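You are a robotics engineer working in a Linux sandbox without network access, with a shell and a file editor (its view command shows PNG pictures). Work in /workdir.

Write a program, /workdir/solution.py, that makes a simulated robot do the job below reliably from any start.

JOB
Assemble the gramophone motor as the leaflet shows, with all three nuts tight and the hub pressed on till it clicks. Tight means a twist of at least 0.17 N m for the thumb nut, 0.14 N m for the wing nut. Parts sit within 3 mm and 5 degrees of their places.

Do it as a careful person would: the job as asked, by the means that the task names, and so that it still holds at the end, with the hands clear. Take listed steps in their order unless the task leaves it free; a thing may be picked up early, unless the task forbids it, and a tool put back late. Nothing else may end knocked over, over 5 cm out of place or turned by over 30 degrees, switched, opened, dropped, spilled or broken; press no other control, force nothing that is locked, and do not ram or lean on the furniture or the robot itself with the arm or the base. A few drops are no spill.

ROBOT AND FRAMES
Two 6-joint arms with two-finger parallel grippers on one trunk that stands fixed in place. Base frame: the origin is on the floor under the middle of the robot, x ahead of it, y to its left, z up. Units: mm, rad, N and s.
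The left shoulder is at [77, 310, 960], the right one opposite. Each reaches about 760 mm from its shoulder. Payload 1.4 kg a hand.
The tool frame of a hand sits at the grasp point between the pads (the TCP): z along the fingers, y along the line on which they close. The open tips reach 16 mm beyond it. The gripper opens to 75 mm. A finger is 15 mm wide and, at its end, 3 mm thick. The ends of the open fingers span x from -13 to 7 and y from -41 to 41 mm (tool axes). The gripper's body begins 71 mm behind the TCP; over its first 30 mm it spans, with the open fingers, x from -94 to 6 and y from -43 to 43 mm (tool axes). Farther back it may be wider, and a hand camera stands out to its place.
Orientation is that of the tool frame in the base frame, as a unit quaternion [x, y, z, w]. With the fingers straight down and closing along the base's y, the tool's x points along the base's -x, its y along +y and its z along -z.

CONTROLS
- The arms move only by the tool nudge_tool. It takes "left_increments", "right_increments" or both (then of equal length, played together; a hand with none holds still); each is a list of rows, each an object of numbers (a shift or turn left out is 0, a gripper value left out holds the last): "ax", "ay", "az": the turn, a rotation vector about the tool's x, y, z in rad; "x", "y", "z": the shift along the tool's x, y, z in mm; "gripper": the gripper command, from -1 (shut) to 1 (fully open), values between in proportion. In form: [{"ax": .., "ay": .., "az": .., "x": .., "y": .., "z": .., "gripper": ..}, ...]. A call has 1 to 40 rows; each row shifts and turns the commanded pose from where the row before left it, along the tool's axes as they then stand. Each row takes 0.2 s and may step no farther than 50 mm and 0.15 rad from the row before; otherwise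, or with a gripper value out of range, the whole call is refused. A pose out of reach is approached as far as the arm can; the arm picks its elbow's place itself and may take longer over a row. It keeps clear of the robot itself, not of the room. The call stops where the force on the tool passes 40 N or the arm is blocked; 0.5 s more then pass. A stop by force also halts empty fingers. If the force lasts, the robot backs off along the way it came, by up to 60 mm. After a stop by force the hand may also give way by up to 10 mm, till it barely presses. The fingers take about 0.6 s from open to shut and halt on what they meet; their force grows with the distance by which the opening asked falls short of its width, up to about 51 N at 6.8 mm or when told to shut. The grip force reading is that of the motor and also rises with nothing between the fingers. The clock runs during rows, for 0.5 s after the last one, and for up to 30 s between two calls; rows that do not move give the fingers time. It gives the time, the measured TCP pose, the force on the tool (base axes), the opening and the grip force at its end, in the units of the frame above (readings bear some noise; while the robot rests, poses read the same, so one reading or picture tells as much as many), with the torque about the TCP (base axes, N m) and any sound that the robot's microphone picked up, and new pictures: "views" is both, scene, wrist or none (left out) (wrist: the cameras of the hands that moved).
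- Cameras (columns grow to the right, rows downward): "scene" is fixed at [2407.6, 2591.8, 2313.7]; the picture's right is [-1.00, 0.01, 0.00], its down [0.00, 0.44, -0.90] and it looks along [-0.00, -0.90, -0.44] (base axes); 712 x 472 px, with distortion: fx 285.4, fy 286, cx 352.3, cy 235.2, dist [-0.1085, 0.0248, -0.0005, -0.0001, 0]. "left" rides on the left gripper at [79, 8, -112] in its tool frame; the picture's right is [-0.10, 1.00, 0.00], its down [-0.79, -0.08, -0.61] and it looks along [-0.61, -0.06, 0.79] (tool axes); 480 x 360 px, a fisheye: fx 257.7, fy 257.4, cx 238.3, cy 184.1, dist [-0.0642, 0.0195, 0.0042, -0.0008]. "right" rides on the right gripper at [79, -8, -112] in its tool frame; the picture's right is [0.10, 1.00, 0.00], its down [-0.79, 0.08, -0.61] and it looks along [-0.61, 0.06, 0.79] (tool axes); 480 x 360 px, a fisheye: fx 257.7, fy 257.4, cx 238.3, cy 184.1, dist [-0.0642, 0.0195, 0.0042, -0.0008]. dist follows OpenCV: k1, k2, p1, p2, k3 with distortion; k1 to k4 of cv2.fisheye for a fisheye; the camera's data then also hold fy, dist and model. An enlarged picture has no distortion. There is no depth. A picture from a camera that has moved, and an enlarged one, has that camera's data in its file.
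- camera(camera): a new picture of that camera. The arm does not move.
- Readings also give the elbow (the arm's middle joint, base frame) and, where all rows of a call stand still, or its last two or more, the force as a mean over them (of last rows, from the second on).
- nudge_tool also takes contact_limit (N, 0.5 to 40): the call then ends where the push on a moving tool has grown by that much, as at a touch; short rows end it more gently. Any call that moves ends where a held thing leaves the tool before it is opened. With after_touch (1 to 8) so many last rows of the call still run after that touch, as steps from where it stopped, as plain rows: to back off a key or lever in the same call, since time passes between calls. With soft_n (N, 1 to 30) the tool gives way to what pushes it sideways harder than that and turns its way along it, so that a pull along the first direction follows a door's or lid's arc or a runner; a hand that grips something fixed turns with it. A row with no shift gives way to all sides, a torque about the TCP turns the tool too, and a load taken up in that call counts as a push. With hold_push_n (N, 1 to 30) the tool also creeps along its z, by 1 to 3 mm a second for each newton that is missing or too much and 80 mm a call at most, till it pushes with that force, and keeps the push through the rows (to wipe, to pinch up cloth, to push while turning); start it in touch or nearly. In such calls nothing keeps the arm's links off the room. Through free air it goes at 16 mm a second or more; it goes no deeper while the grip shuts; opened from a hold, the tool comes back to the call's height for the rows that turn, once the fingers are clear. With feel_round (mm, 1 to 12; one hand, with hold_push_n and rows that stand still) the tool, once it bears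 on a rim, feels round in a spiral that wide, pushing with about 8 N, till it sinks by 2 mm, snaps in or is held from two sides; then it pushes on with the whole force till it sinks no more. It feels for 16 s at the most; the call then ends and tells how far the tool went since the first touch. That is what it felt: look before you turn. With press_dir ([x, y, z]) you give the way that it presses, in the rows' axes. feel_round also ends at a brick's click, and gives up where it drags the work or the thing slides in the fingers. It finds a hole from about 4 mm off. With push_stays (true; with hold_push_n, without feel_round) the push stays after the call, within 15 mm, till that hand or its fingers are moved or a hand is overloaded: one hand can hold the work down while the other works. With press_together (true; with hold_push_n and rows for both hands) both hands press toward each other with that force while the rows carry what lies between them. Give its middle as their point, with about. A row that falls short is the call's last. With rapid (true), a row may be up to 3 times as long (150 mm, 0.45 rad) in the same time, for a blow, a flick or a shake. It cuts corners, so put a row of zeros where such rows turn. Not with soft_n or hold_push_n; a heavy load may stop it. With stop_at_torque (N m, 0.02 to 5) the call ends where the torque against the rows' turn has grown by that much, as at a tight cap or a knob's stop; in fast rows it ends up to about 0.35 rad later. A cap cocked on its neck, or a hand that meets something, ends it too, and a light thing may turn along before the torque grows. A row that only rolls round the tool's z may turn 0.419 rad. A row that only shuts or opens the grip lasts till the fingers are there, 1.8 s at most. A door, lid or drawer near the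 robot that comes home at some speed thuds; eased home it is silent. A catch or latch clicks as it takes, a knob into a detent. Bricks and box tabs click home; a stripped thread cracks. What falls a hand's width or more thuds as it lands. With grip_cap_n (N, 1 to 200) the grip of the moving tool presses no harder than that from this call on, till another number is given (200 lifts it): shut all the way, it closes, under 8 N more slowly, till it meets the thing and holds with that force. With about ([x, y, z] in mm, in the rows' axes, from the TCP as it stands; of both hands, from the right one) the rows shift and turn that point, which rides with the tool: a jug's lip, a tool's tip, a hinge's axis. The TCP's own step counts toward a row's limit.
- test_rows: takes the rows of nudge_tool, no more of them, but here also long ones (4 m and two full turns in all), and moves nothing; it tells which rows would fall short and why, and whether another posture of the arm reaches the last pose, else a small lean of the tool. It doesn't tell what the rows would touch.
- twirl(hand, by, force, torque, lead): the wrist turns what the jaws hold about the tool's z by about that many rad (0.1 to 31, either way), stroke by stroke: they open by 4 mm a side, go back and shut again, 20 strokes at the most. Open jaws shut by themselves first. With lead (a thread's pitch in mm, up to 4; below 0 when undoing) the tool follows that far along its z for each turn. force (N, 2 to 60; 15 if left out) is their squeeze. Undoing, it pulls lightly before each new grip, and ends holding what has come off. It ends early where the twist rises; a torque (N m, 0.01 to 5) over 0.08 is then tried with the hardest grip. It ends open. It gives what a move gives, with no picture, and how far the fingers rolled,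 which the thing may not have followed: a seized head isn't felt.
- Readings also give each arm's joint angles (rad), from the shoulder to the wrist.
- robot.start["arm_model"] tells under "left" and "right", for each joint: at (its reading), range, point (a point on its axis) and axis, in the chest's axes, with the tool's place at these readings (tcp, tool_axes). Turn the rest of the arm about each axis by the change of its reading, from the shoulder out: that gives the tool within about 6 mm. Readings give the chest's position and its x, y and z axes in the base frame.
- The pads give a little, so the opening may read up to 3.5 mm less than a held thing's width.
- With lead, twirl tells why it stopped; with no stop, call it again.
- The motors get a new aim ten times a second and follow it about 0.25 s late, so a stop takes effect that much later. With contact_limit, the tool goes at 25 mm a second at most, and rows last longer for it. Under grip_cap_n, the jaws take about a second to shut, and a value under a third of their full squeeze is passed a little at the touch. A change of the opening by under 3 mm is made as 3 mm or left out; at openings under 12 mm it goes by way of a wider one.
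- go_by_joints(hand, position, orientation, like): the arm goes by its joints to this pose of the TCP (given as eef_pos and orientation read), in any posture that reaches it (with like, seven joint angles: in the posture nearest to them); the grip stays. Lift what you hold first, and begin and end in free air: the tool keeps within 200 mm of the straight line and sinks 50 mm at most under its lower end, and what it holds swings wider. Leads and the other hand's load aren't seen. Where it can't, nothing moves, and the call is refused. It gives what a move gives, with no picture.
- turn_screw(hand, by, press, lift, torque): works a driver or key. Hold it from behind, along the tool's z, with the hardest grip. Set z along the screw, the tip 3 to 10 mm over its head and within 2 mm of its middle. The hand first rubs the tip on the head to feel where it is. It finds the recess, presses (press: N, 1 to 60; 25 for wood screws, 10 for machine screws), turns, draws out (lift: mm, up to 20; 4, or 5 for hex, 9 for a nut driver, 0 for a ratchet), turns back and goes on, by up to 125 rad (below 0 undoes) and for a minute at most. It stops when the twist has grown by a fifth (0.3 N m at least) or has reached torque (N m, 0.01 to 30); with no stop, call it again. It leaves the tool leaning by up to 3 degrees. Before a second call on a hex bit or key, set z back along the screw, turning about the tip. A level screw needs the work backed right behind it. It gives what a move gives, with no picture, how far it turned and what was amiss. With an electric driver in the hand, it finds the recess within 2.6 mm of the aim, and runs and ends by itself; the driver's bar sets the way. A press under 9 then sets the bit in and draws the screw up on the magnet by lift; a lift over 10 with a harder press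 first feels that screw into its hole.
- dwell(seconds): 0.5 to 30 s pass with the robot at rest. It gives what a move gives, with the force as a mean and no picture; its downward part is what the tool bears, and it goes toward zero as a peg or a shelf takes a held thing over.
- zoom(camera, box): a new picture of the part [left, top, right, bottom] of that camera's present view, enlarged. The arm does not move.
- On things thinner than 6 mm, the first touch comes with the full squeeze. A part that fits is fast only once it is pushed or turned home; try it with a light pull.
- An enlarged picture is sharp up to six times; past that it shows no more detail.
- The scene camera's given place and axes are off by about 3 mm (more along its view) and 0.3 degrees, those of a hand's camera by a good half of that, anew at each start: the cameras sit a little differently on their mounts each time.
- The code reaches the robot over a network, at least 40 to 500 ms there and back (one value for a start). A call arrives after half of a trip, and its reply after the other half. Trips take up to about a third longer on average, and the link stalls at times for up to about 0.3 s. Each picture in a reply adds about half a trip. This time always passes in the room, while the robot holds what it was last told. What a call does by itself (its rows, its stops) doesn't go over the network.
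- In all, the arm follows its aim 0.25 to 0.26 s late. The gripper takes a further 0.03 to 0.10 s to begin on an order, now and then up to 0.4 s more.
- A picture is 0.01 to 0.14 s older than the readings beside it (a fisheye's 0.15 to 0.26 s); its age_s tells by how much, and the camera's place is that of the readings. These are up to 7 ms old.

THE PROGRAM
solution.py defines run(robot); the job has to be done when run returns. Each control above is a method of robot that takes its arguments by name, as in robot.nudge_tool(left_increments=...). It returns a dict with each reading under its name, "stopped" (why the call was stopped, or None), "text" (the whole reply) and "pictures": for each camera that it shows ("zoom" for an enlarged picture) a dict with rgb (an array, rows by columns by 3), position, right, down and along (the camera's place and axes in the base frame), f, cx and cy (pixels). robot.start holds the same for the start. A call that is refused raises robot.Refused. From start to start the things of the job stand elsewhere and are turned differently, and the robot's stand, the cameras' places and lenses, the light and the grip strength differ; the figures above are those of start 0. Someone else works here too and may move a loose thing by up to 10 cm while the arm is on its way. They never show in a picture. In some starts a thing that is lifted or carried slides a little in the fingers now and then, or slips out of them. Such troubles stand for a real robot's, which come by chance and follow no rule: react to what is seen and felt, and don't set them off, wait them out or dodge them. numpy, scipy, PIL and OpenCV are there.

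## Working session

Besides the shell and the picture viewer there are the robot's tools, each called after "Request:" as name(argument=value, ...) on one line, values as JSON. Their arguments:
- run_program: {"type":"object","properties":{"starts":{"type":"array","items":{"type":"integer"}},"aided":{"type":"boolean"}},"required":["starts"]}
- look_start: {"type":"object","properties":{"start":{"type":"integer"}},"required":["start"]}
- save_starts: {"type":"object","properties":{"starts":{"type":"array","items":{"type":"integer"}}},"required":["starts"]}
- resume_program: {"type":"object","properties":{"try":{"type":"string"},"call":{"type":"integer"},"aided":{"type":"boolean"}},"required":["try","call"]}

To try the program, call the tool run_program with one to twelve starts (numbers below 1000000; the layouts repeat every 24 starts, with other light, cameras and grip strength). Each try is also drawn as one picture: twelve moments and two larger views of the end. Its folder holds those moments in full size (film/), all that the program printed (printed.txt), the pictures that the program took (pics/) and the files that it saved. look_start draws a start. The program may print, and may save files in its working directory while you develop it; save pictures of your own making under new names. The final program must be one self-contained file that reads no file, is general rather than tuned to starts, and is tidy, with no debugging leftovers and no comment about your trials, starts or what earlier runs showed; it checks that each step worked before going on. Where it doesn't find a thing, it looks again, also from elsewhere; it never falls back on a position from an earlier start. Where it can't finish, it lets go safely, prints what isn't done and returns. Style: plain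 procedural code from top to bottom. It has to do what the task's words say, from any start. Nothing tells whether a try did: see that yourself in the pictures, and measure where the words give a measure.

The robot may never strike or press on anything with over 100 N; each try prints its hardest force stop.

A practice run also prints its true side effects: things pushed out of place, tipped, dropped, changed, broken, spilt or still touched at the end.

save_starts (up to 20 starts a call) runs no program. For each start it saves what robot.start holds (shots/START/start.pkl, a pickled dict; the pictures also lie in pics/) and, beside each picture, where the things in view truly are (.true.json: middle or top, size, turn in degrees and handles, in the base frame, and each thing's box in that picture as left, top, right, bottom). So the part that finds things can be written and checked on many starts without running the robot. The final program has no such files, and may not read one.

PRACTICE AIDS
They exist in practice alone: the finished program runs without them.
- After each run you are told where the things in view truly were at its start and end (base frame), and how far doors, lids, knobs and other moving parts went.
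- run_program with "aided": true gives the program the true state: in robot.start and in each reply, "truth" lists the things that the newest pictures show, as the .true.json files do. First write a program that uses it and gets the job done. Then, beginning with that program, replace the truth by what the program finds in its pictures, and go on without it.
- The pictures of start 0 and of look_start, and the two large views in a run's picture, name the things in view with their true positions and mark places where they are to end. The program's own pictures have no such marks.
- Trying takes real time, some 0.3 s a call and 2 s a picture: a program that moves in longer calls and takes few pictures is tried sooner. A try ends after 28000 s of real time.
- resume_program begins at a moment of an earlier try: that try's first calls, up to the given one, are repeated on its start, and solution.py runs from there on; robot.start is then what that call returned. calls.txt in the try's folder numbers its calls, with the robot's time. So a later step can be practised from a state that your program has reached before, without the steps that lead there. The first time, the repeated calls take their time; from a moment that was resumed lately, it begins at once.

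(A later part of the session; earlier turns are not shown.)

```bash
cd /workdir && cat src/40_arm.py
```

```text
# ---------------------------------------------------------------- the hands

FULL_GAP = 75.0
FINGER = [(16, -6.5, 3), (-12, -32, 8), (-40, -67, 20), (-48, -88, 24), (-57, -88, 26)]   # z, back x, thickness
FINGER_FRONT, TIP = 6.0, 16.0
STIFFNESS = np.array([80e3, 80e3, 80e3, 10e3, 10e3, 10e3])     # of the joints, N mm per rad


class Stuck(Exception):
    """The job cannot be carried on."""


class Slipped(Exception):
    """The held part has left the fingers."""


def finger_slice(z, back, thickness, gap, side):
    return oblong(back, FINGER_FRONT, side * gap / 2, side * (gap / 2 + thickness), z)


def make_hand(gap):
    """The hand as its own camera sees it, in the tool's frame; its edges are the fingers' outlines."""
    m = solid()
    for side in (1, -1):
        slices = [finger_slice(z, back - 1, thickness + 1.5, gap - 0.6, side) for z, back, thickness in FINGER]
        add_hull(m, np.vstack(slices[:2]))
        add_hull(m, np.vstack(slices[1:]))
    add_hull(m, np.vstack([oblong(-94, 8, -70, 70, z) for z in (-56, -200)]))
    return m


def make_finger_outlines(gap):
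    m = solid()
    inner = [(6, 0.3, 16), (-6.5, 0.3, 16), (-32, 1.5, -12), (-50, 3.4, -28.6)]
    outer = [(6, 3.0, 15), (6, 8.0, -12), (6, 13.6, -25), (6, 19.75, -40)]
    for side in (1, -1):
        for line, way in ((inner, -side), (outer, side)):
            points = (np.array(line) + [0, gap / 2, 0]) * [1, side, 1]
            m.lumps.append(points)
                add_line(m, a, b, (1, 0, 0), (1, 0, 0), bright=(0, way, 0))
    return m


def box_skin(low, high, spacing):
    axes = [np.linspace(a, b, int(np.ceil((b - a) / spacing)) + 1) for a, b in zip(low, high)]
    points = np.stack(np.meshgrid(*axes), -1).reshape(-1, 3)
    return points[((points == low) | (points == high)).any(1)]


@lru_cache(maxsize=200)
def hand_points(gap):
    """Points all over the hand, in the tool's frame."""
    z, back, thickness = np.array(FINGER)[::-1].T
    points = []
    for level in np.r_[16:-12:-2.0, -12:-58:-4.0]:
        corners = finger_slice(level, np.interp(level, z, back), np.interp(level, z, thickness), gap, 1)
        for a, b in zip(corners, np.roll(corners, -1, 0)):
            points.append(np.linspace(a, b, int(np.linalg.norm(b - a) / 3.5) + 1, endpoint=False))
    half_width = max(48, gap / 2 + 26)
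    body = box_skin((-94, -half_width, -102), (8, half_width, -60), 6.5)
    camera = apply(pose(rot([0, -0.66, 0]), (87, 0, -122)), box_skin((-14, -22, -14), (14, 22, 14), 6.5))
    strut = box_skin((8, -12, -138), (75, 12, -120), 8)
    wrist = box_skin((-80, -36, -230), (-8, 36, -110), 18)
    fingers = np.vstack(points)
    return np.vstack([fingers, fingers * [1, -1, 1], body[body[:, 2] > -102], camera, strut, wrist])


def note_reading(reply):
    job.reading = reply
    job.clicked |= any(sound in str(reply.get('heard')) for sound in ('snap', 'click'))
    job.read_poses = {hand: pose(forward(hand, np.delete(reply[hand + '_joint angles'], 2))[:3, :3],
                                 reply[hand + '_eef_pos']) for hand in HANDS}


def reading_joints(hand):
    return backward(hand, job.read_poses[hand])


def gap_of(hand):
    return job.reading[hand + '_finger_gap']


def camera_pose(picture):
    u, _, vt = np.linalg.svd(np.array([picture['right'], picture['down'], picture['along']], float).T)
    return pose(u @ vt, picture['position'])


# ---------------------------------------------------------------- where the hands truly are
# The motors' readings are off by degrees. Every sight of the bed goes into one estimate of the
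# robot's place and, for each arm, of its joints' offsets and sag, its shoulder and its camera.

OFFSET, SAG, SHOULDER, MOUNT = slice(0, 6), slice(6, 12), slice(12, 18), slice(18, 24)
BASE_SPREAD = np.r_[200, 200, 50, 0.04, 0.04, 0.3]
ARM_SPREAD = np.r_[0.015, 0.02, 0.02, 0.04, 0.04, 0.05, 1e-4, 0.01, 0.01, 0.01, 0.01, 1e-4,
                   1.5, 1.5, 1.5, 0.003, 0.003, 0.003, 0.4, 0.4, 0.4, 0.004, 0.004, 0.004]
ARM_SHARE = {'left': np.r_[0:6, 6:30], 'right': np.r_[0:6, 30:54]}
SIGHT_NOISE = np.diag(np.square([0.6, 0.6, 0.6, 0.002, 0.002, 0.004]))


def joint_errors(q, errors):
    a, b, c = q[1], q[1] + q[2] - ELBOW_BEND, q[1] + q[2] + q[3]
    levers = np.array([0, np.sin(a) + np.sin(b) - 1, np.sin(b) - 1, np.sin(c), np.cos(c) * np.cos(q[4]), 0])
    return errors[OFFSET] + errors[SAG] * levers


def arm_base(hand, x):
    """The frame of an arm's readings in the bed's frame."""
    return twist(x[:6]) @ job.first_guess @ twist(x[6:][SHOULDER], shoulder(hand))


def true_pose(hand, q, x):
    return arm_base(hand, x) @ forward(hand, q + joint_errors(q, x[6:]))


def true_camera(hand, q, x):
    return true_pose(hand, q, x) @ twist(x[6:][MOUNT]) @ job.mounts[hand]


def estimate(hand):
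    return job.errors[ARM_SHARE[hand]]


def tool_pose(hand):
    return true_pose(hand, reading_joints(hand), estimate(hand))


def mount_of(hand):
    return twist(estimate(hand)[6:][MOUNT]) @ job.mounts[hand]


def joints_for(hand, T):
    """The joint readings at which the tool is truly at T."""
    q, errors = backward(hand, inv(job.bases[hand]) @ T), estimate(hand)[6:]
    return q - joint_errors(q - errors[OFFSET], errors)


def room_in_joints(q):
    """How far the joints are from their limits; a nearly straight elbow counts as a limit."""
    return min((q - JOINT_LOW).min(), (JOINT_HIGH - q).min(), (q[2] - ELBOW_BEND - 0.2) / 3)


def update_estimate(rounds):
    belief = 1 / np.r_[BASE_SPREAD, ARM_SPREAD, ARM_SPREAD] ** 2
    for _ in range(rounds):
        info, pull = np.diag(belief), -belief * job.errors
        for hand, q, camera, pivot, weight in job.sights:
            x = estimate(hand)
            miss = untwist(true_camera(hand, q, x) @ inv(camera), pivot)
            J = np.array([untwist(true_camera(hand, q, x + dx) @ inv(camera), pivot) - miss
                          for dx in 1e-5 * np.eye(len(x))]).T / 1e-5
            weight = weight / (1 + (miss @ weight @ miss) / 16) ** min(len(job.sights) / 6, 1)
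            info[np.ix_(ARM_SHARE[hand], ARM_SHARE[hand])] += J.T @ weight @ J
            pull[ARM_SHARE[hand]] -= J.T @ weight @ miss
        job.errors = job.errors + np.linalg.solve(info, pull)
    job.bases = {hand: arm_base(hand, estimate(hand)) for hand in HANDS}


def note_sight(view, bed_fit, rounds=1):
    """Takes in where a picture showed the bed."""
    weight = np.linalg.inv(np.linalg.inv(bed_fit.info / 10 + 1e-6 * np.eye(6)) + SIGHT_NOISE)
    back = inv(bed_fit.pose)
    job.sights.append((view.hand, view.joints, back @ view.camera, apply(back, bed_fit.pivot), weight))
    update_estimate(rounds)


# ---------------------------------------------------------------- pictures

def hand_view(hand, picture, rgb, f, centre):
    job.read_poses[hand] = camera_pose(picture) @ inv(job.lenses[hand]['mount'])
    view = make_view(rgb, f, centre, tool_pose(hand) @ mount_of(hand))
    view.hand, view.joints, view.tool = hand, reading_joints(hand), tool_pose(hand)
    view.blockers = [(make_hand(gap_of(hand)), view.tool)]
    return view


def in_tool_frame(view):
    back = inv(view.tool)
    return SimpleNamespace(**{**vars(view), 'camera': back @ view.camera,
                              'blockers': [(m, back @ T) for m, T in view.blockers]})


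def fisheye_pixels(hand, directions):
    lens = job.lenses[hand]
    off_axis = np.hypot(directions[..., 0], directions[..., 1]) + 1e-9
    angle = np.arctan2(off_axis, directions[..., 2])
    bent = angle * np.polyval([*lens['dist'][3::-1], 1], angle ** 2)
    return (bent / off_axis)[..., None] * directions[..., :2] * lens['f'] + [lens['cx'], lens['cy']]


def wide_look(hand):
    """The whole picture of a hand's camera, straightened."""
    picture = job.robot.camera(camera=hand)['pictures'][hand]
    f, centre = 330.0, (560.0, 300.0)
    u, v = np.meshgrid(np.arange(1120.0), np.arange(520.0))
    source = fisheye_pixels(hand, np.dstack([u - centre[0], v - centre[1], np.full(u.shape, f)]))
    rgb = cv2.remap(picture['rgb'], source.astype(np.float32), None, cv2.INTER_CUBIC, borderMode=cv2.BORDER_REPLICATE)
    view = hand_view(hand, picture, rgb, f, centre)
    from_middle = source - (239.5, 179.5)
    view.keep *= (abs(from_middle) < (238, 178)).all(2) & (np.linalg.norm(from_middle, axis=2) < 262)
    return view


def look(hand, point, width):
    """An enlarged picture, about width mm across, around a point."""
    target = apply(inv(tool_pose(hand) @ mount_of(hand)), point)
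    half = np.clip(130 * width / np.linalg.norm(target), 35, 150)
    u, v = np.clip(fisheye_pixels(hand, target), half, np.array([480, 360]) - half)
    box = [int(round(edge)) for edge in (u - half, v - half, u + half, v + half)]
    picture = job.robot.zoom(camera=hand, box=box)['pictures']['zoom']
    return hand_view(hand, picture, picture['rgb'], picture['f'], (picture['cx'], picture['cy']))


# ---------------------------------------------------------------- keeping clear of things

CELL, CORNER, CELLS = 1.5, np.array([-330.0, -750.0]), (570, 1000)


def cells_of(points):
    return np.clip(np.round((points[..., :2] - CORNER) / CELL).astype(int), 0, np.array(CELLS) - 1)


def standing_things(without=()):
    """All things whose place is known, as (solid, pose)."""
    return [(thing.solid, thing.pose) for name, thing in job.things.items()
            if thing.pose is not None and name not in without]


def relief(things, margin):
    """A map of how high the things rise, widened by the margin or, if that is below zero, narrowed."""
    heights = np.full(CELLS, TABLE_TOP, np.float32)
    lumps = [apply(T, corners) for m, T in things for corners in m.lumps]
    for corners in sorted(lumps, key=lambda corners: corners[:, 2].max()):
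        rim = cv2.convexHull(np.round((corners[:, 1::-1] - CORNER[::-1]) / CELL * 8).astype(np.int32))
        cv2.fillConvexPoly(heights, rim, float(corners[:, 2].max()), cv2.LINE_8, 3)
    size = 2 * int(round(abs(margin) / CELL)) + 1
    disc = cv2.getStructuringElement(cv2.MORPH_ELLIPSE, (size, size))
    return cv2.dilate(heights, disc) if margin > 0 else cv2.erode(heights, disc)


def level_under(heights, points):
    cells = cells_of(points)
    return heights[cells[..., 0], cells[..., 1]]


def clearance(heights, points):
    return (points[..., 2] - level_under(heights, points)).min(-1)


def near_trunk(hand, T, points):
    """Tells whether the robot would keep its hand from a pose, to spare its own trunk."""
    return apply(forward(hand, joints_for(hand, T)), points)[:, 0].min() < 166


# ---------------------------------------------------------------- moving

def row_between(A, B):
    step = untwist(inv(A) @ B)
    return dict(zip(('x', 'y', 'z', 'ax', 'ay', 'az'), map(float, step.round(7))))


def blend(A, B, share):
    turn = rotvec(A[:3, :3].T @ B[:3, :3])
    return pose(A[:3, :3] @ rot(share * turn), A[:3, 3] + share * (B[:3, 3] - A[:3, 3]))


def paced(poses, stride):
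    """Poses along a path, at most stride mm and a row's turn apart, closer at both ends."""
    steps = np.array([untwist(inv(A) @ B) for A, B in zip(poses, poses[1:])])
    lengths = np.maximum(np.linalg.norm(steps[:, :3], axis=1) / stride, np.linalg.norm(steps[:, 3:], axis=1) / 0.145)
    marks = np.r_[0, np.cumsum(lengths + 1e-9)]
    count = int(np.ceil(marks[-1] + 1))
    paces = np.ones(count)
    paces[[0, -1]] = 0.5
    places = np.interp(np.cumsum(paces) / paces.sum() * marks[-1], marks, np.arange(len(marks)))
    starts = np.minimum(places.astype(int), len(poses) - 2)
    return [blend(poses[i], poses[i + 1], place - i) for i, place in zip(starts, places)]


def send(hand, aims, gap=None, **options):
    """Leads the commanded pose through the aims, in the robot's frame. Gives why it stopped, or None."""
    aims = [within_limits(hand, A) for A in aims]
    for first in range(0, len(aims), 40):
        batch = [job.aims[hand]] + aims[first:first + 40]
        rows = [row_between(A, B) for A, B in zip(batch, batch[1:])]
        if gap is not None:
            rows[0]['gripper'] = float(np.clip(2 * gap / FULL_GAP - 1, -1, 1))
        note_reading(job.robot.nudge_tool(**{hand + '_increments': rows}, **options))
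        job.aims[hand] = batch[-1]
        if job.reading['stopped']:
            job.aims[hand] = job.read_poses[hand]
        if job.held is not None and (gap_of(job.held.hand) < job.held.gap - 3 or 'left the tool' in str(job.reading['stopped'])):
            raise Slipped(f'the {job.held.name} slipped out')
        if job.reading['stopped']:
            return job.reading['stopped']
    return None


def aim_for(hand, T, push=0.0):
    """The command under which the soft arm, with what it holds, rests at T and pushes down so hard."""
    q, point = joints_for(hand, T), np.array([0, 0, TIP])
    if job.held is not None and job.held.hand == hand:
        thing = job.things[job.held.name]
        point, push = middle_of(thing.solid, job.held.pose), push - thing.weight
    heights = np.array([apply(forward(hand, q + dq), point)[2] for dq in np.vstack([np.zeros(6), 1e-5 * np.eye(6)])])
    return forward(hand, q - push * (heights[1:] - heights[0]) / 1e-5 / STIFFNESS)


def glide(hand, poses, stride=45.0, gap=None, push=0.0, **options):
    """Takes the tool along straight lines through poses in the bed's frame; at the last it pushes down."""
    aims = [aim_for(hand, T) for T in poses] + ([aim_for(hand, poses[-1], push)] if push else [])
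    return send(hand, paced([job.aims[hand]] + aims, stride), gap, **options)


def miss_of(hand, goal):
    """The shift and the turn that would take the tool to the goal."""
    T = tool_pose(hand)
    return untwist(goal @ inv(T), T[:3, 3])


def steps_between(A, B, stride):
    step = untwist(inv(A) @ B)
    count = int(np.ceil(np.linalg.norm(step[:3]) / stride + np.linalg.norm(step[3:]) / 0.1))
    return [blend(A, B, (i + 1) / count) for i in range(count)]


def steer(hand, goal, drop=0.0, push=0.0, stride=4.0, gain=0.65, **options):
    """Makes up for most of the way that the tool lies off the goal, and lowers it by drop on top.
    Then it pushes down harder than before by push."""
    R, A = job.bases[hand][:3, :3].T, job.aims[hand]
    step = gain * miss_of(hand, goal) - np.r_[drop * UP, 0, 0, 0]
    B = twist(np.r_[R @ step[:3], R @ step[3:]], A[:3, 3]) @ A
    C = aim_for(hand, goal, push) @ inv(aim_for(hand, goal)) @ B
    return send(hand, steps_between(A, B, stride) + (steps_between(B, C, stride) if push else []), **options)


def level_with(hand, goal):
    """The goal at the tool's present height."""
    return shift(0, 0, -miss_of(hand, goal)[2]) @ goal


def set_gap(hand, gap, **options):
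    send(hand, [job.aims[hand]], gap, **options)


def drawn_in(hand, T):
    """The pose, moved toward the shoulder till the arm reaches it, and turned as the wrist allows."""
    inward = unit((apply(job.bases[hand], shoulder(hand)) - T[:3, 3]) * [1, 1, 0])
    for _ in range(50):
        q = joints_for(hand, T)
        if room_in_joints(q) > 0.01:
            break
        if q[2] < ELBOW_BEND + 0.25:
            T = pose(p=5 * inward) @ T
        else:
            T = pose(true_pose(hand, np.clip(q, JOINT_LOW + 0.04, JOINT_HIGH - 0.04), estimate(hand))[:3, :3], T[:3, 3])
    return T


def route(hand, start, goal, points, heights, headroom=18.0):
    """Poses from start to goal: even in the joints, and arched over whatever stands between."""
    q0, q1 = joints_for(hand, start), joints_for(hand, drawn_in(hand, goal))
    count = int(max(np.linalg.norm(goal[:3, 3] - start[:3, 3]) / 15, abs(q1 - q0).max() / 0.1)) + 2
    poses = [true_pose(hand, q, estimate(hand)) for q in np.linspace(q0, q1, count)]
    for _ in range(3):
        levels = np.array([T[2, 3] + max(0, headroom - clearance(heights, apply(T, points))) for T in poses])
        arch = np.minimum(np.maximum.accumulate(levels), np.maximum.accumulate(levels[::-1])[::-1])
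        arch = np.max([level - 12 * abs(np.arange(count) - i) for i, level in enumerate(arch)], axis=0)
        poses = [drawn_in(hand, shift(0, 0, level - T[2, 3]) @ T) for T, level in zip(poses, arch)]
    return poses + [drawn_in(hand, goal)]


def carried_points(hand):
    points = hand_points(gap_of(hand))
    if job.held is not None and job.held.hand == hand:
        skin = job.things[job.held.name].solid.edges[::6, POINT]
        points = np.vstack([points, apply(job.held.pose, skin), apply(job.held.pose, corners_of(job.things[job.held.name].solid))])
    return points


def go(hand, goal, gap=None):
    """Takes the hand over all things to a pose. Where it meets something, it goes on higher up."""
    points = np.vstack([carried_points(hand), hand_points(gap_of(hand) if gap is None else gap)])
    heights = np.maximum(relief(standing_things(), 15), BOARD_TOP + 15)
    for extra in (0, 40, 80):
        poses = route(hand, tool_pose(hand), goal, points, heights + extra)
        stopped = glide(hand, poses, 45.0 if job.held is None and not extra else 30.0, gap)
        if not stopped and np.linalg.norm(miss_of(hand, poses[-1])[:3]) < 25:
            return
        job.aims[hand] = aim_for(hand, tool_pose(hand))
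    raise Stuck(f'the {hand} arm is held up on its way')


def travel(hand, goal, gap=None):
    """Takes the hand to a pose, after getting the other hand out of the way."""
    for other in HANDS:
        if other != hand:
            park(other)
    job.parked[hand] = False
    go(hand, goal, gap)


def park(hand):
    if not job.parked[hand]:
        go(hand, job.bases[hand] @ pose(downward(0, 0), (260, 420 * HANDS[hand], 990)))
        job.parked[hand] = True
```

```bash
cd /workdir && cat tmp/f35.py tmp/t35.py tmp/v35.py; tmp/f 037_start56 600 625 220
```

```text
exec(open('/workdir/tmp/dev.py').read())
import re
TRUE_NAMES = {'barrel': 'spring barrel', 'spindle': 'turntable spindle', 'brake': 'speed brake', 'left pillar': 'pillar', 'right pillar': 'pillar', 'bridge': 'motor bridge',
              'left thumb nut': 'thumb nut', 'right thumb nut': 'thumb nut', 'ratchet': 'ratchet wheel', 'hub': 'turntable hub'}
_L={}
def log(run):
    if run not in _L: _L[run]=pickle.load(open(f'/workdir/runs/{run}/log.pkl','rb'))['pics']
    return _L[run]
def origin(run):
    for p in log(run):
        for t in p['truth'] or []:
            if t['name']=='motor bed': return np.array([t['centre'][0],t['centre'][1],752.])
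def base_things():
    parts, stands = make_parts(), make_stands()
    job.parts, job.stands, job.things = list(parts), list(stands), {**parts, **stands}
    for name, m in (('bed', make_bed()), ('board', make_board()), ('unexplored', make_unexplored())):
        job.things[name] = SimpleNamespace(solid=m, pose=np.eye(4), fixed=name == 'bed')
    job.unex=job.things['unexplored']
base_things()
def load(run,call,mirror=False):
    i,p=[(i,p) for i,p in enumerate(log(run)) if p['call']==call][0]
    fn=sorted([x for x in glob.glob(f'/workdir/runs/{run}/pics/*.png') if '/000_' not in x],key=lambda x:int(x.split('/')[-1].split('_')[0]))[i]
    job.things['unexplored']=job.unex
    for n in list(job.things):
        if n in p['poses']: job.things[n].pose,job.things[n].fixed=p['poses'][n]
        else: del job.things[n]
    if p['wide']:
        import json
        raw=cv2.imread(fn)[:,:,::-1]
        j=json.load(open(fn[:-3]+'json'))
        job.lenses={p['hand']:j}
        f, centre = 330.0, (560.0, 300.0)
        u, v = np.meshgrid(np.arange(1120.0), np.arange(520.0))
        source = fisheye_pixels(p['hand'], np.dstack([u - centre[0], v - centre[1], np.full(u.shape, f)]))
        rgb = cv2.remap(np.ascontiguousarray(raw), source.astype(np.float32), None, cv2.INTER_CUBIC, borderMode=cv2.BORDER_REPLICATE)
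    else: rgb=np.ascontiguousarray(cv2.imread(fn)[:,:,::-1])
    view=make_view(rgb,p['f'],p['centre'],p['camera']); view.tool=p['tool']; view.hand=p['hand']
    view.blockers=[(make_hand(p['gap']),view.tool)]
    if p['wide']:
        fm=source-(239.5,179.5); view.keep*=(abs(fm)<(238,178)).all(2)&(np.linalg.norm(fm,axis=2)<262)
    view.truth=p['truth']; view.O=origin(run)
    return view
def truth_of(view,name,c):
    ts=[t for t in view.truth or [] if t['name']==TRUE_NAMES.get(name,name)]
    if not ts: return 'unseen'
    t=min(ts,key=lambda t:np.linalg.norm(t['centre']-view.O-c))
    return f"d {(t['centre']-view.O-c).round(0)} yaw {t['yaw']} tilt {t['tilt']}"
def ids(run):
    out=[]
    for l in open(f'/workdir/runs/{run}/printed.txt'):
        m=re.match(r'\[(\d+) .*identify (left|right) .*?\[\s*([-\d. ]+)\] -> (.*)',l)
        if m: out.append((int(m[1]),np.array(m[3].split(),float),m[4].strip()))
    return out
exec(open('/workdir/tmp/f35.py').read())
for run in sys.argv[1:]:
    run,_,only=run.partition(':'); only=[int(x) for x in only.split(',')] if only else None
    run='035_start'+run if '_' not in run else run
    for call,spot,old in ids(run):
        if only and call not in only: continue
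        view=load(run,call); names=unknown(job.parts)
        if not names: names=[min(job.parts,key=lambda n:np.linalg.norm(middle_of(job.things[n].solid,job.things[n].pose)-spot))]
        if 'right thumb nut' in names and 'left thumb nut' in names: names.remove('right thumb nut')
        t=time.time(); r=recognise(view,names,spot); t=time.time()-t
        o=re.match(r'(.*?) \((.*?) merit (\S+)',old)
        print(run[-2:],call,len(names),f'{t:.0f}s', 'None' if r is None else f'{r.name} merit {r.merit:.2f} sc {r.score:.2f} {r.middle.round(0)} h {heading(r.pose)/DEG:.0f} t {angle_between(r.pose[:3,2],UP)/DEG:.0f} '+truth_of(view,r.name,r.middle),'| old',(o[2],o[3]) if o else None,flush=True)
exec(open('/workdir/tmp/f35.py').read())
ims=[]
for a in sys.argv[2:]:
    run,call=a.split(':'); call=int(call); run='035_start'+run if '_' not in run else run
    spot=[s for c,s,o in ids(run) if c==call][0]
    view=load(run,call); names=unknown(job.parts)
    if not names: names=[min(job.parts,key=lambda n:np.linalg.norm(middle_of(job.things[n].solid,job.things[n].pose)-spot))]
    if 'right thumb nut' in names and 'left thumb nut' in names: names.remove('right thumb nut')
    r=recognise(view,names,spot)
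    items=([(job.things[r.name].solid,r.pose)] if r else [])
    im=draw(view,items,text=a+(f' {r.name[:8]} {r.merit:.2f}' if r else ''),blockers=blockers_of(r.name) if r else ())
    k=cv2.resize(view.keep,im.shape[1::-1])[::-1,::-1]; im[...,0]=np.where(k<0.5,np.minimum(im[...,0].astype(int)+70,255),im[...,0])
    ims.append(im)
    print(a,'None' if r is None else f'{r.name} merit {r.merit:.2f} sc {r.score:.2f} n {r.total:.0f} {r.middle.round(0)} h {heading(r.pose)/DEG:.0f} t {angle_between(r.pose[:3,2],UP)/DEG:.0f} '+truth_of(view,r.name,r.middle))
c=int(sys.argv[1]); sheet(ims,c,'/workdir/tmp/m.jpg',1600//c)
[602 t=928] ov184 bed_offset left score 0.58/1118 moved [-0.9 -1.4 1. -0. -0.3 -0.2] 
[603 t=928] ov185 HEIGHT wing nut 0.3 score 0.54 [0.3 50.8 104.8] head -150 tilt 0 TRUE [0. 50. 105.] d [-0. -1. 0.] yaw 120.0 tilt 0
[603 t=928] checkpoint wing nut
[603 t=928] PLAN hub left cost 2.3 leans 36 35 from [156.51 101.41 16.38] to SEAT
[604 t=931] travel left miss [2. 0.8 2.7 -0.3 -0.5 0. ] gap 67.9 
[605 t=931] ov186 identify left ['hub'] [156.51 101.41 16.38] -> False (hub merit -0.79 score 0.31 [169.9 97.4 -4.1] head 149 tilt 149 TRUE [155. 101. 16.] d [-15. 4. 20.] yaw -178.0 tilt 0)
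[605 t=931] FIND hub [156.51 101.41 16.38]
[606 t=934] travel left miss [1.7 -0.2 3.9 -0.2 -0.7 0.4] gap 74.7 
[607 t=934] ov187 spots [(186, 84), (184, 116), (52, 110), (52, 54), (140, 98), (196, 210), (-54, -142)]
[608 t=934] ov188 identify left ['hub'] [186. 84. 0.] -> True (hub merit 0.45 score 0.45 [155.9 100.2 15.5] head -4 tilt 1 TRUE [155. 101. 16.] d [-1. 1. 0.] yaw -178.0 tilt 0)
[608 t=934] took hub False gap 74.7 grip force 0.1
[608 t=934] PLAN hub left cost 2.3 leans 36 35 from [155.9 100.18 16.05] to SEAT
[609 t=938] travel left miss [-1.7 0.5 -4.8 0.3 0.3 0.1] gap 67.9 
[610 t=938] ov189 identify left ['hub'] [155.9 100.18 16.05] -> False (hub merit -0.96 score 0.28 [159. 85.3 -3.8] head 153 tilt 34 TRUE [155. 101. 16.] d [-4. 16. 20.] yaw -178.0 tilt 0)
[610 t=938] FIND hub [155.9 100.18 16.05]
[611 t=940] travel left miss [0.9 1.6 0. 0.1 -0.3 0.2] gap 74.7 
[612 t=940] ov190 spots [(192, 84), (192, 116), (146, 96), (162, 132), (58, 58), (58, 110), (202, 210), (-50, -150)]
[613 t=940] ov191 identify left ['hub'] [192. 84. 0.] -> True (hub merit 0.45 score 0.45 [156.6 102.2 15.3] head -6 tilt 1 TRUE [155. 101. 16.] d [-2. -1. 1.] yaw -178.0 tilt 0)
[613 t=940] took hub False gap 74.7 grip force 0.0
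[613 t=940] PLAN hub left cost 2.3 leans 36 35 from [156.55 102.21 16.33] to SEAT
[614 t=944] travel left miss [-2.3 -0.1 -4.2 0.3 0.2 -0. ] gap 67.9 
[615 t=944] ov192 identify left ['hub'] [156.55 102.21 16.33] -> False (hub merit -1.17 score 0.36 [154. 101.2 -11.9] head -13 tilt 151 TRUE [155. 101. 16.] d [1. -0. 28.] yaw -178.0 tilt 0)
[615 t=944] FIND hub [156.55 102.21 16.33]
[616 t=947] travel left miss [1.1 0.2 4.6 -0.1 -0.6 0.3] gap 74.7 
[617 t=947] ov193 spots [(184, 88), (184, 120), (140, 100), (54, 112), (54, 60), (196, 210), (-52, -142)]
[618 t=947] ov194 identify left ['hub'] [184. 88. 0.] -> True (hub merit 0.42 score 0.43 [156.9 102.1 15.5] head 0 tilt 1 TRUE [155. 101. 16.] d [-2. -1. 0.] yaw -178.0 tilt 0)
[618 t=947] took hub False gap 74.7 grip force 0.0
[618 t=947] PLAN hub left cost 2.3 leans 36 35 from [156.86 102.09 16.02] to SEAT
[619 t=951] travel left miss [-0.6 1.8 -4. 0.3 0.4 0.2] gap 67.9 
[620 t=951] ov195 identify left ['hub'] [156.86 102.09 16.02] -> False (hub merit -1.47 score 0.37 [164.2 87.2 -10.5] head 149 tilt 33 TRUE [155. 101. 16.] d [-9. 14. 26.] yaw -178.0 tilt 0)
[620 t=951] FIND hub [156.86 102.09 16.02]
[621 t=954] travel left miss [0.3 -1.1 5.3 -0. -0.4 0.1] gap 74.7 
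[622 t=954] ov196 spots [(186, 84), (186, 114), (54, 108), (140, 98), (156, 130), (54, 52), (196, 208), (40, 192)]
[623 t=954] ov197 identify left ['hub'] [186. 84. 0.] -> True (hub merit 0.43 score 0.43 [156.2 99.7 15.6] head -1 tilt 1 TRUE [155. 101. 16.] d [-1. 1. 0.] yaw -178.0 tilt 0)
[623 t=954] took hub False gap 74.7 grip force 0.1
[623 t=954] PLAN hub left cost 2.3 leans 36 35 from [156.18 99.67 16.14] to SEAT
[624 t=958] travel left miss [-1.5 1. -2.8 -0. 0.5 0.2] gap 67.9 
[625 t=958] ov198 identify left ['hub'] [156.18 99.67 16.14] -> False (hub merit -1.33 score 0.29 [161.3 100. -13.4] head 144 tilt 152 TRUE [155. 101. 16.] d [-6. 1. 29.] yaw -178.0 tilt 0)
[625 t=958] FIND hub [156.18 99.67 16.14]
```

```bash
cd /workdir && cat src/devhook.py
```

```text
# ======== DEV HOOK ========
import pickle, time, os, sys, traceback
np.set_printoptions(precision=2, suppress=True, linewidth=200)
DEV = SimpleNamespace(calls=0, moves=[], n=0, t0=time.time(), last=None, pics=[], truth={}, origin=None, view=None, sim=0.0, result=None)
def note_truth(rep):
    tr = rep.get('truth')
    if not tr: return
    tr = tr['things'] if isinstance(tr, dict) else tr
    for t in tr:
        if t['name'] == 'motor bed': DEV.origin = np.array([t['centre'][0], t['centre'][1], 752.0])
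    DEV.truth_now = tr
TRUE_NAMES = {'barrel': 'spring barrel', 'spindle': 'turntable spindle', 'brake': 'speed brake', 'left pillar': 'pillar', 'right pillar': 'pillar', 'bridge': 'motor bridge',
              'left thumb nut': 'thumb nut', 'right thumb nut': 'thumb nut', 'ratchet': 'ratchet wheel', 'hub': 'turntable hub'}
def true_text(name, T):
    if DEV.origin is None or T is None: return ''
    c = middle_of(job.things[name].solid, T)
    ts = [t for t in DEV.truth_now if t['name'] == TRUE_NAMES.get(name, name)]
    if not ts: return 'TRUE unseen'
    t = min(ts, key=lambda t: np.linalg.norm(t['centre'] - DEV.origin - c))
    return f"TRUE {t['centre'] - DEV.origin} d {(t['centre'] - DEV.origin - c).round(0)} yaw {t['yaw']} tilt {t['tilt']}"
def pose_text(name, T=None):
    T = job.things[name].pose if T is None else T
    if T is None: return 'None'
    return f"{middle_of(job.things[name].solid, T).round(1)} head {heading(T)/DEG:.0f} tilt {angle_between(T[:3,2],UP)/DEG:.0f} " + true_text(name, T)
class Spy:
    def __init__(s, r): s.r = r; s.start = r.start; s.Refused = r.Refused; DEV.truth_now = []; note_truth(r.start)
    def __getattr__(s, name):
        def f(**k):
            DEV.calls += 1; t = time.time(); rep = getattr(s.r, name)(**k); DEV.last = rep; DEV.sim += time.time() - t; note_truth(rep)
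            if name not in ('zoom', 'camera', 'test_rows'):
                DEV.moves.append(dict(call=DEV.calls, name=name, args=k, rep={a: b for a, b in rep.items() if a not in ('pictures', 'truth')}))
                if rep.get('stopped'): say('STOPPED', rep['stopped'])
                if rep.get('heard'): say('HEARD', rep['heard'])
            return rep
        return f
def say(*a):
    print(f"[{DEV.calls} t={job.reading['clock']:.0f} r={time.time()-DEV.t0:.0f}/{DEV.sim:.0f}]", *a, flush=True)
def overlay(view, items, text='', k=2, blockers=(), marks=()):
    k = 1 if view.rgb.shape[1] > 1000 else k
    im = cv2.resize((255 * (view.rgb[:, :, ::-1] / 255.) ** 0.75).astype(np.uint8), None, fx=k, fy=k, interpolation=cv2.INTER_CUBIC)
    for i, (m, T) in enumerate(items):
        e = outline(view, m, T, [o for j, o in enumerate(items) if j != i] + list(blockers), spacing=4)
        if not len(e): continue
        for p, w in zip(in_picture(view, e, T)[0], matches(view, e, T, 1.3)[2]):
            cv2.circle(im, tuple(np.round(((p + 0.5) * k - 0.5) * 8).astype(int)), 9, (0, 255, 0) if w > 0.3 else (255, 0, 255), -1, cv2.LINE_AA, 3)
    for i, p in enumerate(marks): cv2.circle(im, tuple(np.round(project(view, p) * k).astype(int)), 14, (0, 255, 255), 1, cv2.LINE_AA)
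    im = np.ascontiguousarray(im[::-1, ::-1]); DEV.n += 1
    cv2.putText(im, f'{DEV.n} c{DEV.calls} {text}', (5, 32), 0, 1.1, (0, 0, 255), 2)
    cv2.imwrite(f'ov_{DEV.n:03d}.jpg', im, [cv2.IMWRITE_JPEG_QUALITY, 80]); DEV.pics[-1]['ov'] = DEV.n; return DEV.n
def mm_deg(x): return np.asarray(x) * [1, 1, 1, 1 / DEG, 1 / DEG, 1 / DEG]
_note_sight = note_sight
def note_sight(view, f, rounds=1):
    n = overlay(view, [(assembly(), f.pose)], 'bed')
    _note_sight(view, f, rounds)
    h, q, cam, piv, w = job.sights[-1]
    say(f'ov{n} sight {h} score {f.score:.2f} off', mm_deg(untwist(f.pose, f.pivot)).round(1), 'resid', mm_deg(untwist(true_camera(h, q, estimate(h)) @ inv(cam), piv)).round(1))
_hand_view = hand_view
def hand_view(hand, picture, rgb, f, centre):
    v = DEV.view = _hand_view(hand, picture, rgb, f, centre)
    DEV.pics.append(dict(call=DEV.calls, hand=hand, wide=rgb.shape[1] > 1000, f=f, centre=centre, camera=v.camera, tool=v.tool, joints=v.joints, gap=gap_of(hand),
                         poses={n: (t.pose, t.fixed) for n, t in job.things.items()}, held=job.held and dict(vars(job.held)), truth=DEV.truth_now))
    return v
def checkpoint(tag):
    job.dev_calls, job.dev_origin = DEV.calls, DEV.origin
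    pickle.dump({k: v for k, v in vars(job).items() if k not in ('robot', 'reading')}, open(f'state_{DEV.calls:04d}_{tag.replace(" ", "_")}.pkl', 'wb'))
    say('checkpoint', tag); dump()
def restore(robot, blob):
    import base64, zlib
    vars(job).update(pickle.loads(zlib.decompress(base64.b64decode(blob)))); job.robot = robot; DEV.calls = job.dev_calls; DEV.origin = job.dev_origin
    job.reading = robot.start; job.clicked = getattr(job, 'clicked', False)
    fresh = {**make_parts(), **make_stands()}
    for n, t in fresh.items():
        t.pose, t.fixed = job.things[n].pose, job.things[n].fixed
        if hasattr(t, 'load'): t.load = job.things[n].load
    job.things.update(fresh); job.things['bed'].solid = make_bed()
def dump():
    pickle.dump(dict(moves=DEV.moves, pics=DEV.pics), open('log.pkl', 'wb'))
def slack(h): return (aim_for(h, tool_pose(h)) - job.aims[h])[2, 3]
def F(h): return np.array(job.reading[h+'_ft_force'])
def wrapfn(name, after):
    g = globals()
    if name not in g: return
    f = g[name]
    def w(*a, **k):
        r = f(*a, **k); after(r, *a, **k); return r
    g[name] = w
def _after_steer(r, h, goal, drop=0.0, **k):
    say(f'    steer drop {drop:.1f} miss', mm_deg(miss_of(h, goal)).round(1), f'z {tool_pose(h)[2,3]:.1f} slack {slack(h):.1f} Fz {F(h)[2]}')
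wrapfn('steer', _after_steer)
_fit = fit
def fit(views, m, T, *a, **k):
    r = _fit(views, m, T, *a, **k); DEV.fit = (views[0], m, k.get('prior') if k.get('prior') is not None else T, r, k.get('blockers', ())); return r
_tfit = thorough_fit
def thorough_fit(views, m, T, *a, **k):
    r = _tfit(views, m, T, *a, **k); DEV.fit = (views[0], m, k.get('prior') if k.get('prior') is not None else T, r, k.get('blockers', ())); return r
def score_at(v, m, T, bl=()):
    e = outline_in_phase(v, m, T, bl)
    return (matches(v, e, T, 1.3)[2] @ e[:, CREASE]) / (e[:, CREASE].sum() + 10) if len(e) else 0
def lag_weight(h):
    q = reading_joints(h); th = job.things[job.held.name]; p = middle_of(th.solid, job.held.pose)
    z = np.array([apply(forward(h, q + dq), p)[2] for dq in np.vstack([np.zeros(6), 1e-5 * np.eye(6)])]); g = (z[1:] - z[0]) / 1e-5 / STIFFNESS
    lag = backward(h, job.aims[h]) - q; w = 1 / np.array([3, 8, 8, 8, 4, 4]) ** 2
    return (g * w) @ lag / ((g * w) @ g)
def _after_travel(r, h, goal, *a, **k):
    say('  travel', h, 'miss', mm_deg(miss_of(h, goal)).round(1), 'gap', gap_of(h), f'weight {lag_weight(h):.1f}' if job.held else '')
wrapfn('travel', _after_travel)
def _after_take(r, name, mv):
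    say('  took', name, r, 'gap', gap_of(mv.hand), 'grip force', job.reading[mv.hand + '_gripper_force'])
wrapfn('take', _after_take)
def _show(tag):
    def after(res, *a, **k):
        v, m, T, r, bl = DEV.fit; names = [x for x in a if isinstance(x, str)]
        n = overlay(v, [(m, r.pose)], tag + ' ' + ' '.join(names), blockers=bl)
        say(f'  ov{n}', tag, *names, f'score {r.score:.2f}/{r.total:.0f} moved', mm_deg(untwist(r.pose @ inv(T), r.pivot)).round(1), pose_text(names[1]) if tag == 'refit' else '')
    return after
for _n in ('refit', 'bed_offset'): wrapfn(_n, _show(_n))
_refit_held = refit_held
def refit_held(*a, **k):
    before = job.held.pose; res = _refit_held(*a, **k); m = job.things[job.held.name].solid; v = in_tool_frame(DEV.view)
    n = overlay(v, [(m, job.held.pose)], 'held ' + job.held.name)
    say(f'  ov{n} held', job.held.name, res, f'score {score_at(v, m, job.held.pose):.2f} moved', mm_deg(untwist(job.held.pose @ inv(before), np.array([0, 0, 10.]))).round(1), 'gap', gap_of(job.held.hand), pose_text(job.held.name, DEV.view.tool @ job.held.pose))
    return res
_recognise = recognise
def recognise(*a, **k):
    DEV.result = _recognise(*a, **k); return DEV.result
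def _after_identify(res, hand, names, spot, *a, **k):
    r = DEV.result
    n = overlay(DEV.view, [(job.things[r.name].solid, r.pose)] if r else [], f'id {r and r.name} {r and round(r.merit, 2)}')
    say(f'  ov{n} identify', hand, names if len(names) < 3 else len(names), spot, '->', res is not None, f'({r.name} merit {r.merit:.2f} score {r.score:.2f} {pose_text(r.name, r.pose)})' if r else '')
wrapfn('identify', _after_identify)
def _after_spots(res, view, on_plates):
    n = overlay(view, [(t.solid, t.pose) for k, t in job.things.items() if t.pose is not None and k not in ('board', 'unexplored')], 'spots', marks=res[:12])
    say(f'ov{n} spots', [tuple(map(int, p[:2])) for p in res[:12]])
wrapfn('odd_spots', _after_spots)
def _after_stand(res, name):
    v, m, T, r, bl = DEV.fit
    say(f'ov{overlay(v, [(m, r.pose)], name)} stand', name, res, f'score {r.score:.2f}', pose_text(name))
wrapfn('find_stand', _after_stand)
def _after_height(res, hand, name):
    th = job.things[name]; place = DEV.bed @ th.pose; bl = blockers_of(name)
    say(f'  ov{overlay(DEV.view, [(th.solid, place)], "height " + name, blockers=bl)} HEIGHT', name, res and round(res, 1), f'score {score_at(DEV.view, th.solid, place, bl):.2f}', pose_text(name))
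wrapfn('height_on_post', _after_height)
wrapfn('bed_offset', lambda r, *a, **k: setattr(DEV, 'bed', r))
def _after_plan(mv, name):
    if mv is None: return say('PLAN', name, 'NONE', pose_text(name))
    lean = lambda T: round(np.degrees(np.arctan2(-(T @ mv.grip)[2, 0], -(T @ mv.grip)[2, 2])))
    say('PLAN', name, mv.hand, f'cost {mv.cost:.1f} leans', lean(mv.start), lean(mv.goal), 'from', middle_of(job.things[name].solid, mv.start), 'to', 'SEAT' if mv.rest is None else pose_text(name, mv.rest).split('TRUE')[0])
wrapfn('plan_move', _after_plan)
wrapfn('plan_turning', lambda p, name: say('TURN', name, p.hand, f'reach {p.reach/DEG:.0f}'))
def _after_swing(res, plan, end, step, gap, **k):
    h = plan.hand; goal = plan.bed @ turned(plan.middle, rot(plan.angle * UP), plan.axis)
    say(f'    swing to {end/DEG:.0f} at {plan.angle/DEG:.0f} gap {gap:.1f}/{gap_of(h)} grip {job.reading[h+"_gripper_force"]} stop {res} miss', mm_deg(miss_of(h, goal)).round(1), 'Tz', job.reading[h + '_wrist_torque'][2], 'Fz', F(h)[2])
wrapfn('swing', _after_swing)
wrapfn('wiggle', lambda r, h, *a: say(f'    wiggled z {tool_pose(h)[2,3]:.1f} slack {slack(h):.1f}'))
wrapfn('lower', lambda r, *a: say(f'  lowered, height {r:.1f}'))
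wrapfn('touch_down', lambda r, *a: say('  touch_down', r, 'goal', a[0][:3,3]))
wrapfn('press_home', lambda r: say('  pressed', job.clicked, F(job.held.hand)))
wrapfn('after_slip', lambda r, name, mv: say('AFTER SLIP', name, r))
def before(name, fn):
    g = globals()
    if name not in g: return
    f = g[name]
    def w(*a, **k):
        fn(*a, **k); return f(*a, **k)
    g[name] = w
before('find_again', lambda name, point: say('FIND', name, point))
before('drag', lambda name, *a: say('RAKE', name, pose_text(name)))
wrapfn('plan_drag', lambda p, name: say('  drag plan', p and (p.hand, p.way, p.cost, p.tool[:3, 2], p.tool[:3, 0])))
wrapfn('drag', lambda r, name: say('  dragged', pose_text(name)))
before('lay_aside', lambda *a: say('ASIDE', job.held.name))
wrapfn('survey', lambda r: checkpoint('survey'))
wrapfn('calibrate', lambda r, h: checkpoint('cal_' + h))
wrapfn('fit_part', lambda r, name: checkpoint(name))
_run, _begin, _survey, _fit_part = run, begin, survey, fit_part
def run(robot):
    try:
        _run(Spy(robot))
    except Exception:
        traceback.print_exc(file=sys.stdout)
    finally:
        dump()
def begin(robot):
    restore(robot, STATE) if 'STATE' in globals() else _begin(robot)
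def survey():
    if 'unexplored' in job.things: _survey()
def fit_part(name):
    if job.things[name].fixed: return
    try:
        _fit_part(name)
    except Stuck as e:
        if name not in ('pawl', 'ratchet', 'wing nut', 'left thumb nut', 'right thumb nut'): raise
        print('SKIPPED', name, e)
        if job.held is not None: lay_aside()
    if name == globals().get('LAST'): raise Stuck('dev stop')
```

```bash
cd /workdir && export OMP_NUM_THREADS=1 && python3 tmp/v35.py 3 037_start56:605 037_start56:608 037_start56:610 037_start49:608 037_start69:565 037_start57:543 2>&1 | tail; grep -n "identify" runs/037_start49/printed.txt | tail -4 | cut -c1-200; grep -n "identify" runs/037_start69/printed.txt | tail -40 | head -4| cut -c1-200;  grep -n "identify" runs/037_start57/printed.txt | tail -36 | head -4| cut -c1-200
```

```text
037_start56:605 hub merit -0.83 sc 0.30 n 357 [170.  97.  -4.] h 150 t 149 d [-15.   4.  20.] yaw -178.0 tilt 0
037_start56:608 hub merit 0.45 sc 0.45 n 871 [156. 100.  16.] h -4 t 1 d [-1.  1.  0.] yaw -178.0 tilt 0
037_start56:610 hub merit -1.16 sc 0.28 n 331 [162.  83.  -6.] h 153 t 34 d [-7. 18. 22.] yaw -178.0 tilt 0
Traceback (most recent call last):
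  File "/workdir/tmp/v35.py", line 5, in <module>
    spot=[s for c,s,o in ids(run) if c==call][0]
         ~~~~~~~~~~~~~~~~~~~~~~~~~~~~~~~~~~~~^^^
IndexError: list index out of range
469:[521 t=904 r=3148/2659]   ov160 identify left ['wing nut'] [-81.  297.    7.9] -> True (wing nut merit 0.54 score 0.56 [-78.  296.8   7.9] head 81 tilt 90 TRUE [-78. 297.   8.] d [-0.  0.  0.] yaw
552:[607 t=1052 r=3831/3336]   ov187 identify left ['hub'] [152.8   40.57  15.98] -> False (hub merit -0.38 score 0.31 [144.4  36.    5.5] head 132 tilt 28 TRUE [150.  41.  16.] d [ 6.  5. 11.] yaw -1
556:[610 t=1055 r=3838/3341]   ov189 identify left ['hub'] [176.  22.   0.] -> True (hub merit 0.53 score 0.54 [151.5  39.1  16.7] head -3 tilt 1 TRUE [150.  41.  16.] d [-2.  2. -1.] yaw -164.0 tilt 
560:[612 t=1058 r=3843/3345]   ov190 identify left ['hub'] [151.51  39.06  16.23] -> True (hub merit 0.44 score 0.45 [152.6  39.7  16.6] head -54 tilt 0 TRUE [150.  41.  16.] d [-3.  1. -1.] yaw -164.
68:[71 t=154 r=490/232]   ov39 identify left ['barrel'] [112.63 183.12  16.05] -> True (barrel merit 0.49 score 0.49 [111.4 182.   16.2] head -22 tilt 1 TRUE [112. 183.  16.] d [ 1.  1. -0.] yaw 17.0 
252:[276 t=439 r=1408/1110]   ov99 identify right ['left thumb nut'] [ -50.2  -215.01    7.08] -> True (left thumb nut merit 0.62 score 0.62 [ -54.7 -214.4    7.8] head 14 tilt 1 TRUE [ -53. -215.    
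311:[340 t=579 r=1981/1677]   ov111 identify right ['right thumb nut'] [-109.68 -244.98    6.63] -> True (right thumb nut merit 0.67 score 0.67 [-109.2 -244.9    6.8] head -0 tilt 0 TRUE [-107. -245. 
366:[398 t=716 r=2526/2208]   ov121 identify right ['pawl'] [-158.22  -36.95   -7.07] -> True (pawl merit 0.64 score 0.67 [-155.6  -38.4   -6.5] head 158 tilt 0 TRUE [-155.  -37.   -7.] d [ 1.  1. -0.
411:[438 t=906 r=2952/2513]   ov148 identify left ['ratchet'] [341.05 260.91  -5.98] -> True (ratchet merit 0.40 score 0.45 [341.3 259.6  -6.1] head -1 tilt 1 TRUE [335. 259.  -8.] d [-6. -1. -2.] yaw
418:[440 t=920 r=2979/2530]   ov149 identify left ['wing nut'] [-114.89 -142.18    8.12] -> True (wing nut merit 0.50 score 0.57 [-110.4 -141.6    8.5] head 58 tilt 90 TRUE [-110. -140.    8.] d [ 0. 
422:[443 t=934 r=3004/2546]   ov150 identify right ['wing nut'] [-110.42 -141.63    8.  ] -> True (wing nut merit 0.48 score 0.53 [-112.2 -141.1    7.2] head 56 tilt 90 TRUE [-110. -140.    8.] d [2. 
432:[458 t=969 r=3080/2614]   ov153 identify left ['wing nut'] [-99.   43.5   7.9] -> True (wing nut merit 0.50 score 0.58 [-97.9  46.8   7.6] head 50 tilt 90 TRUE [-97.  46.   8.] d [ 1. -1.  0.] yaw
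```

```bash
cd /workdir && export OMP_NUM_THREADS=1 && python3 tmp/v35.py 3 037_start56:605 037_start56:608 037_start56:610 037_start49:607 037_start49:610 037_start49:612 2>&1 | tail
```

```text
037_start56:605 hub merit -0.83 sc 0.30 n 357 [170.  97.  -4.] h 150 t 149 d [-15.   4.  20.] yaw -178.0 tilt 0
037_start56:608 hub merit 0.45 sc 0.45 n 871 [156. 100.  16.] h -4 t 1 d [-1.  1.  0.] yaw -178.0 tilt 0
037_start56:610 hub merit -1.16 sc 0.28 n 331 [162.  83.  -6.] h 153 t 34 d [-7. 18. 22.] yaw -178.0 tilt 0
037_start49:607 hub merit -0.50 sc 0.25 n 356 [155.  27.   1.] h 130 t 154 d [-5. 14. 15.] yaw -164.0 tilt 0
037_start49:610 hub merit 0.53 sc 0.54 n 882 [152.  39.  17.] h -3 t 1 d [-2.  2. -1.] yaw -164.0 tilt 0
037_start49:612 hub merit 0.45 sc 0.45 n 904 [153.  40.  17.] h -54 t 0 d [-3.  1. -1.] yaw -164.0 tilt 0
```

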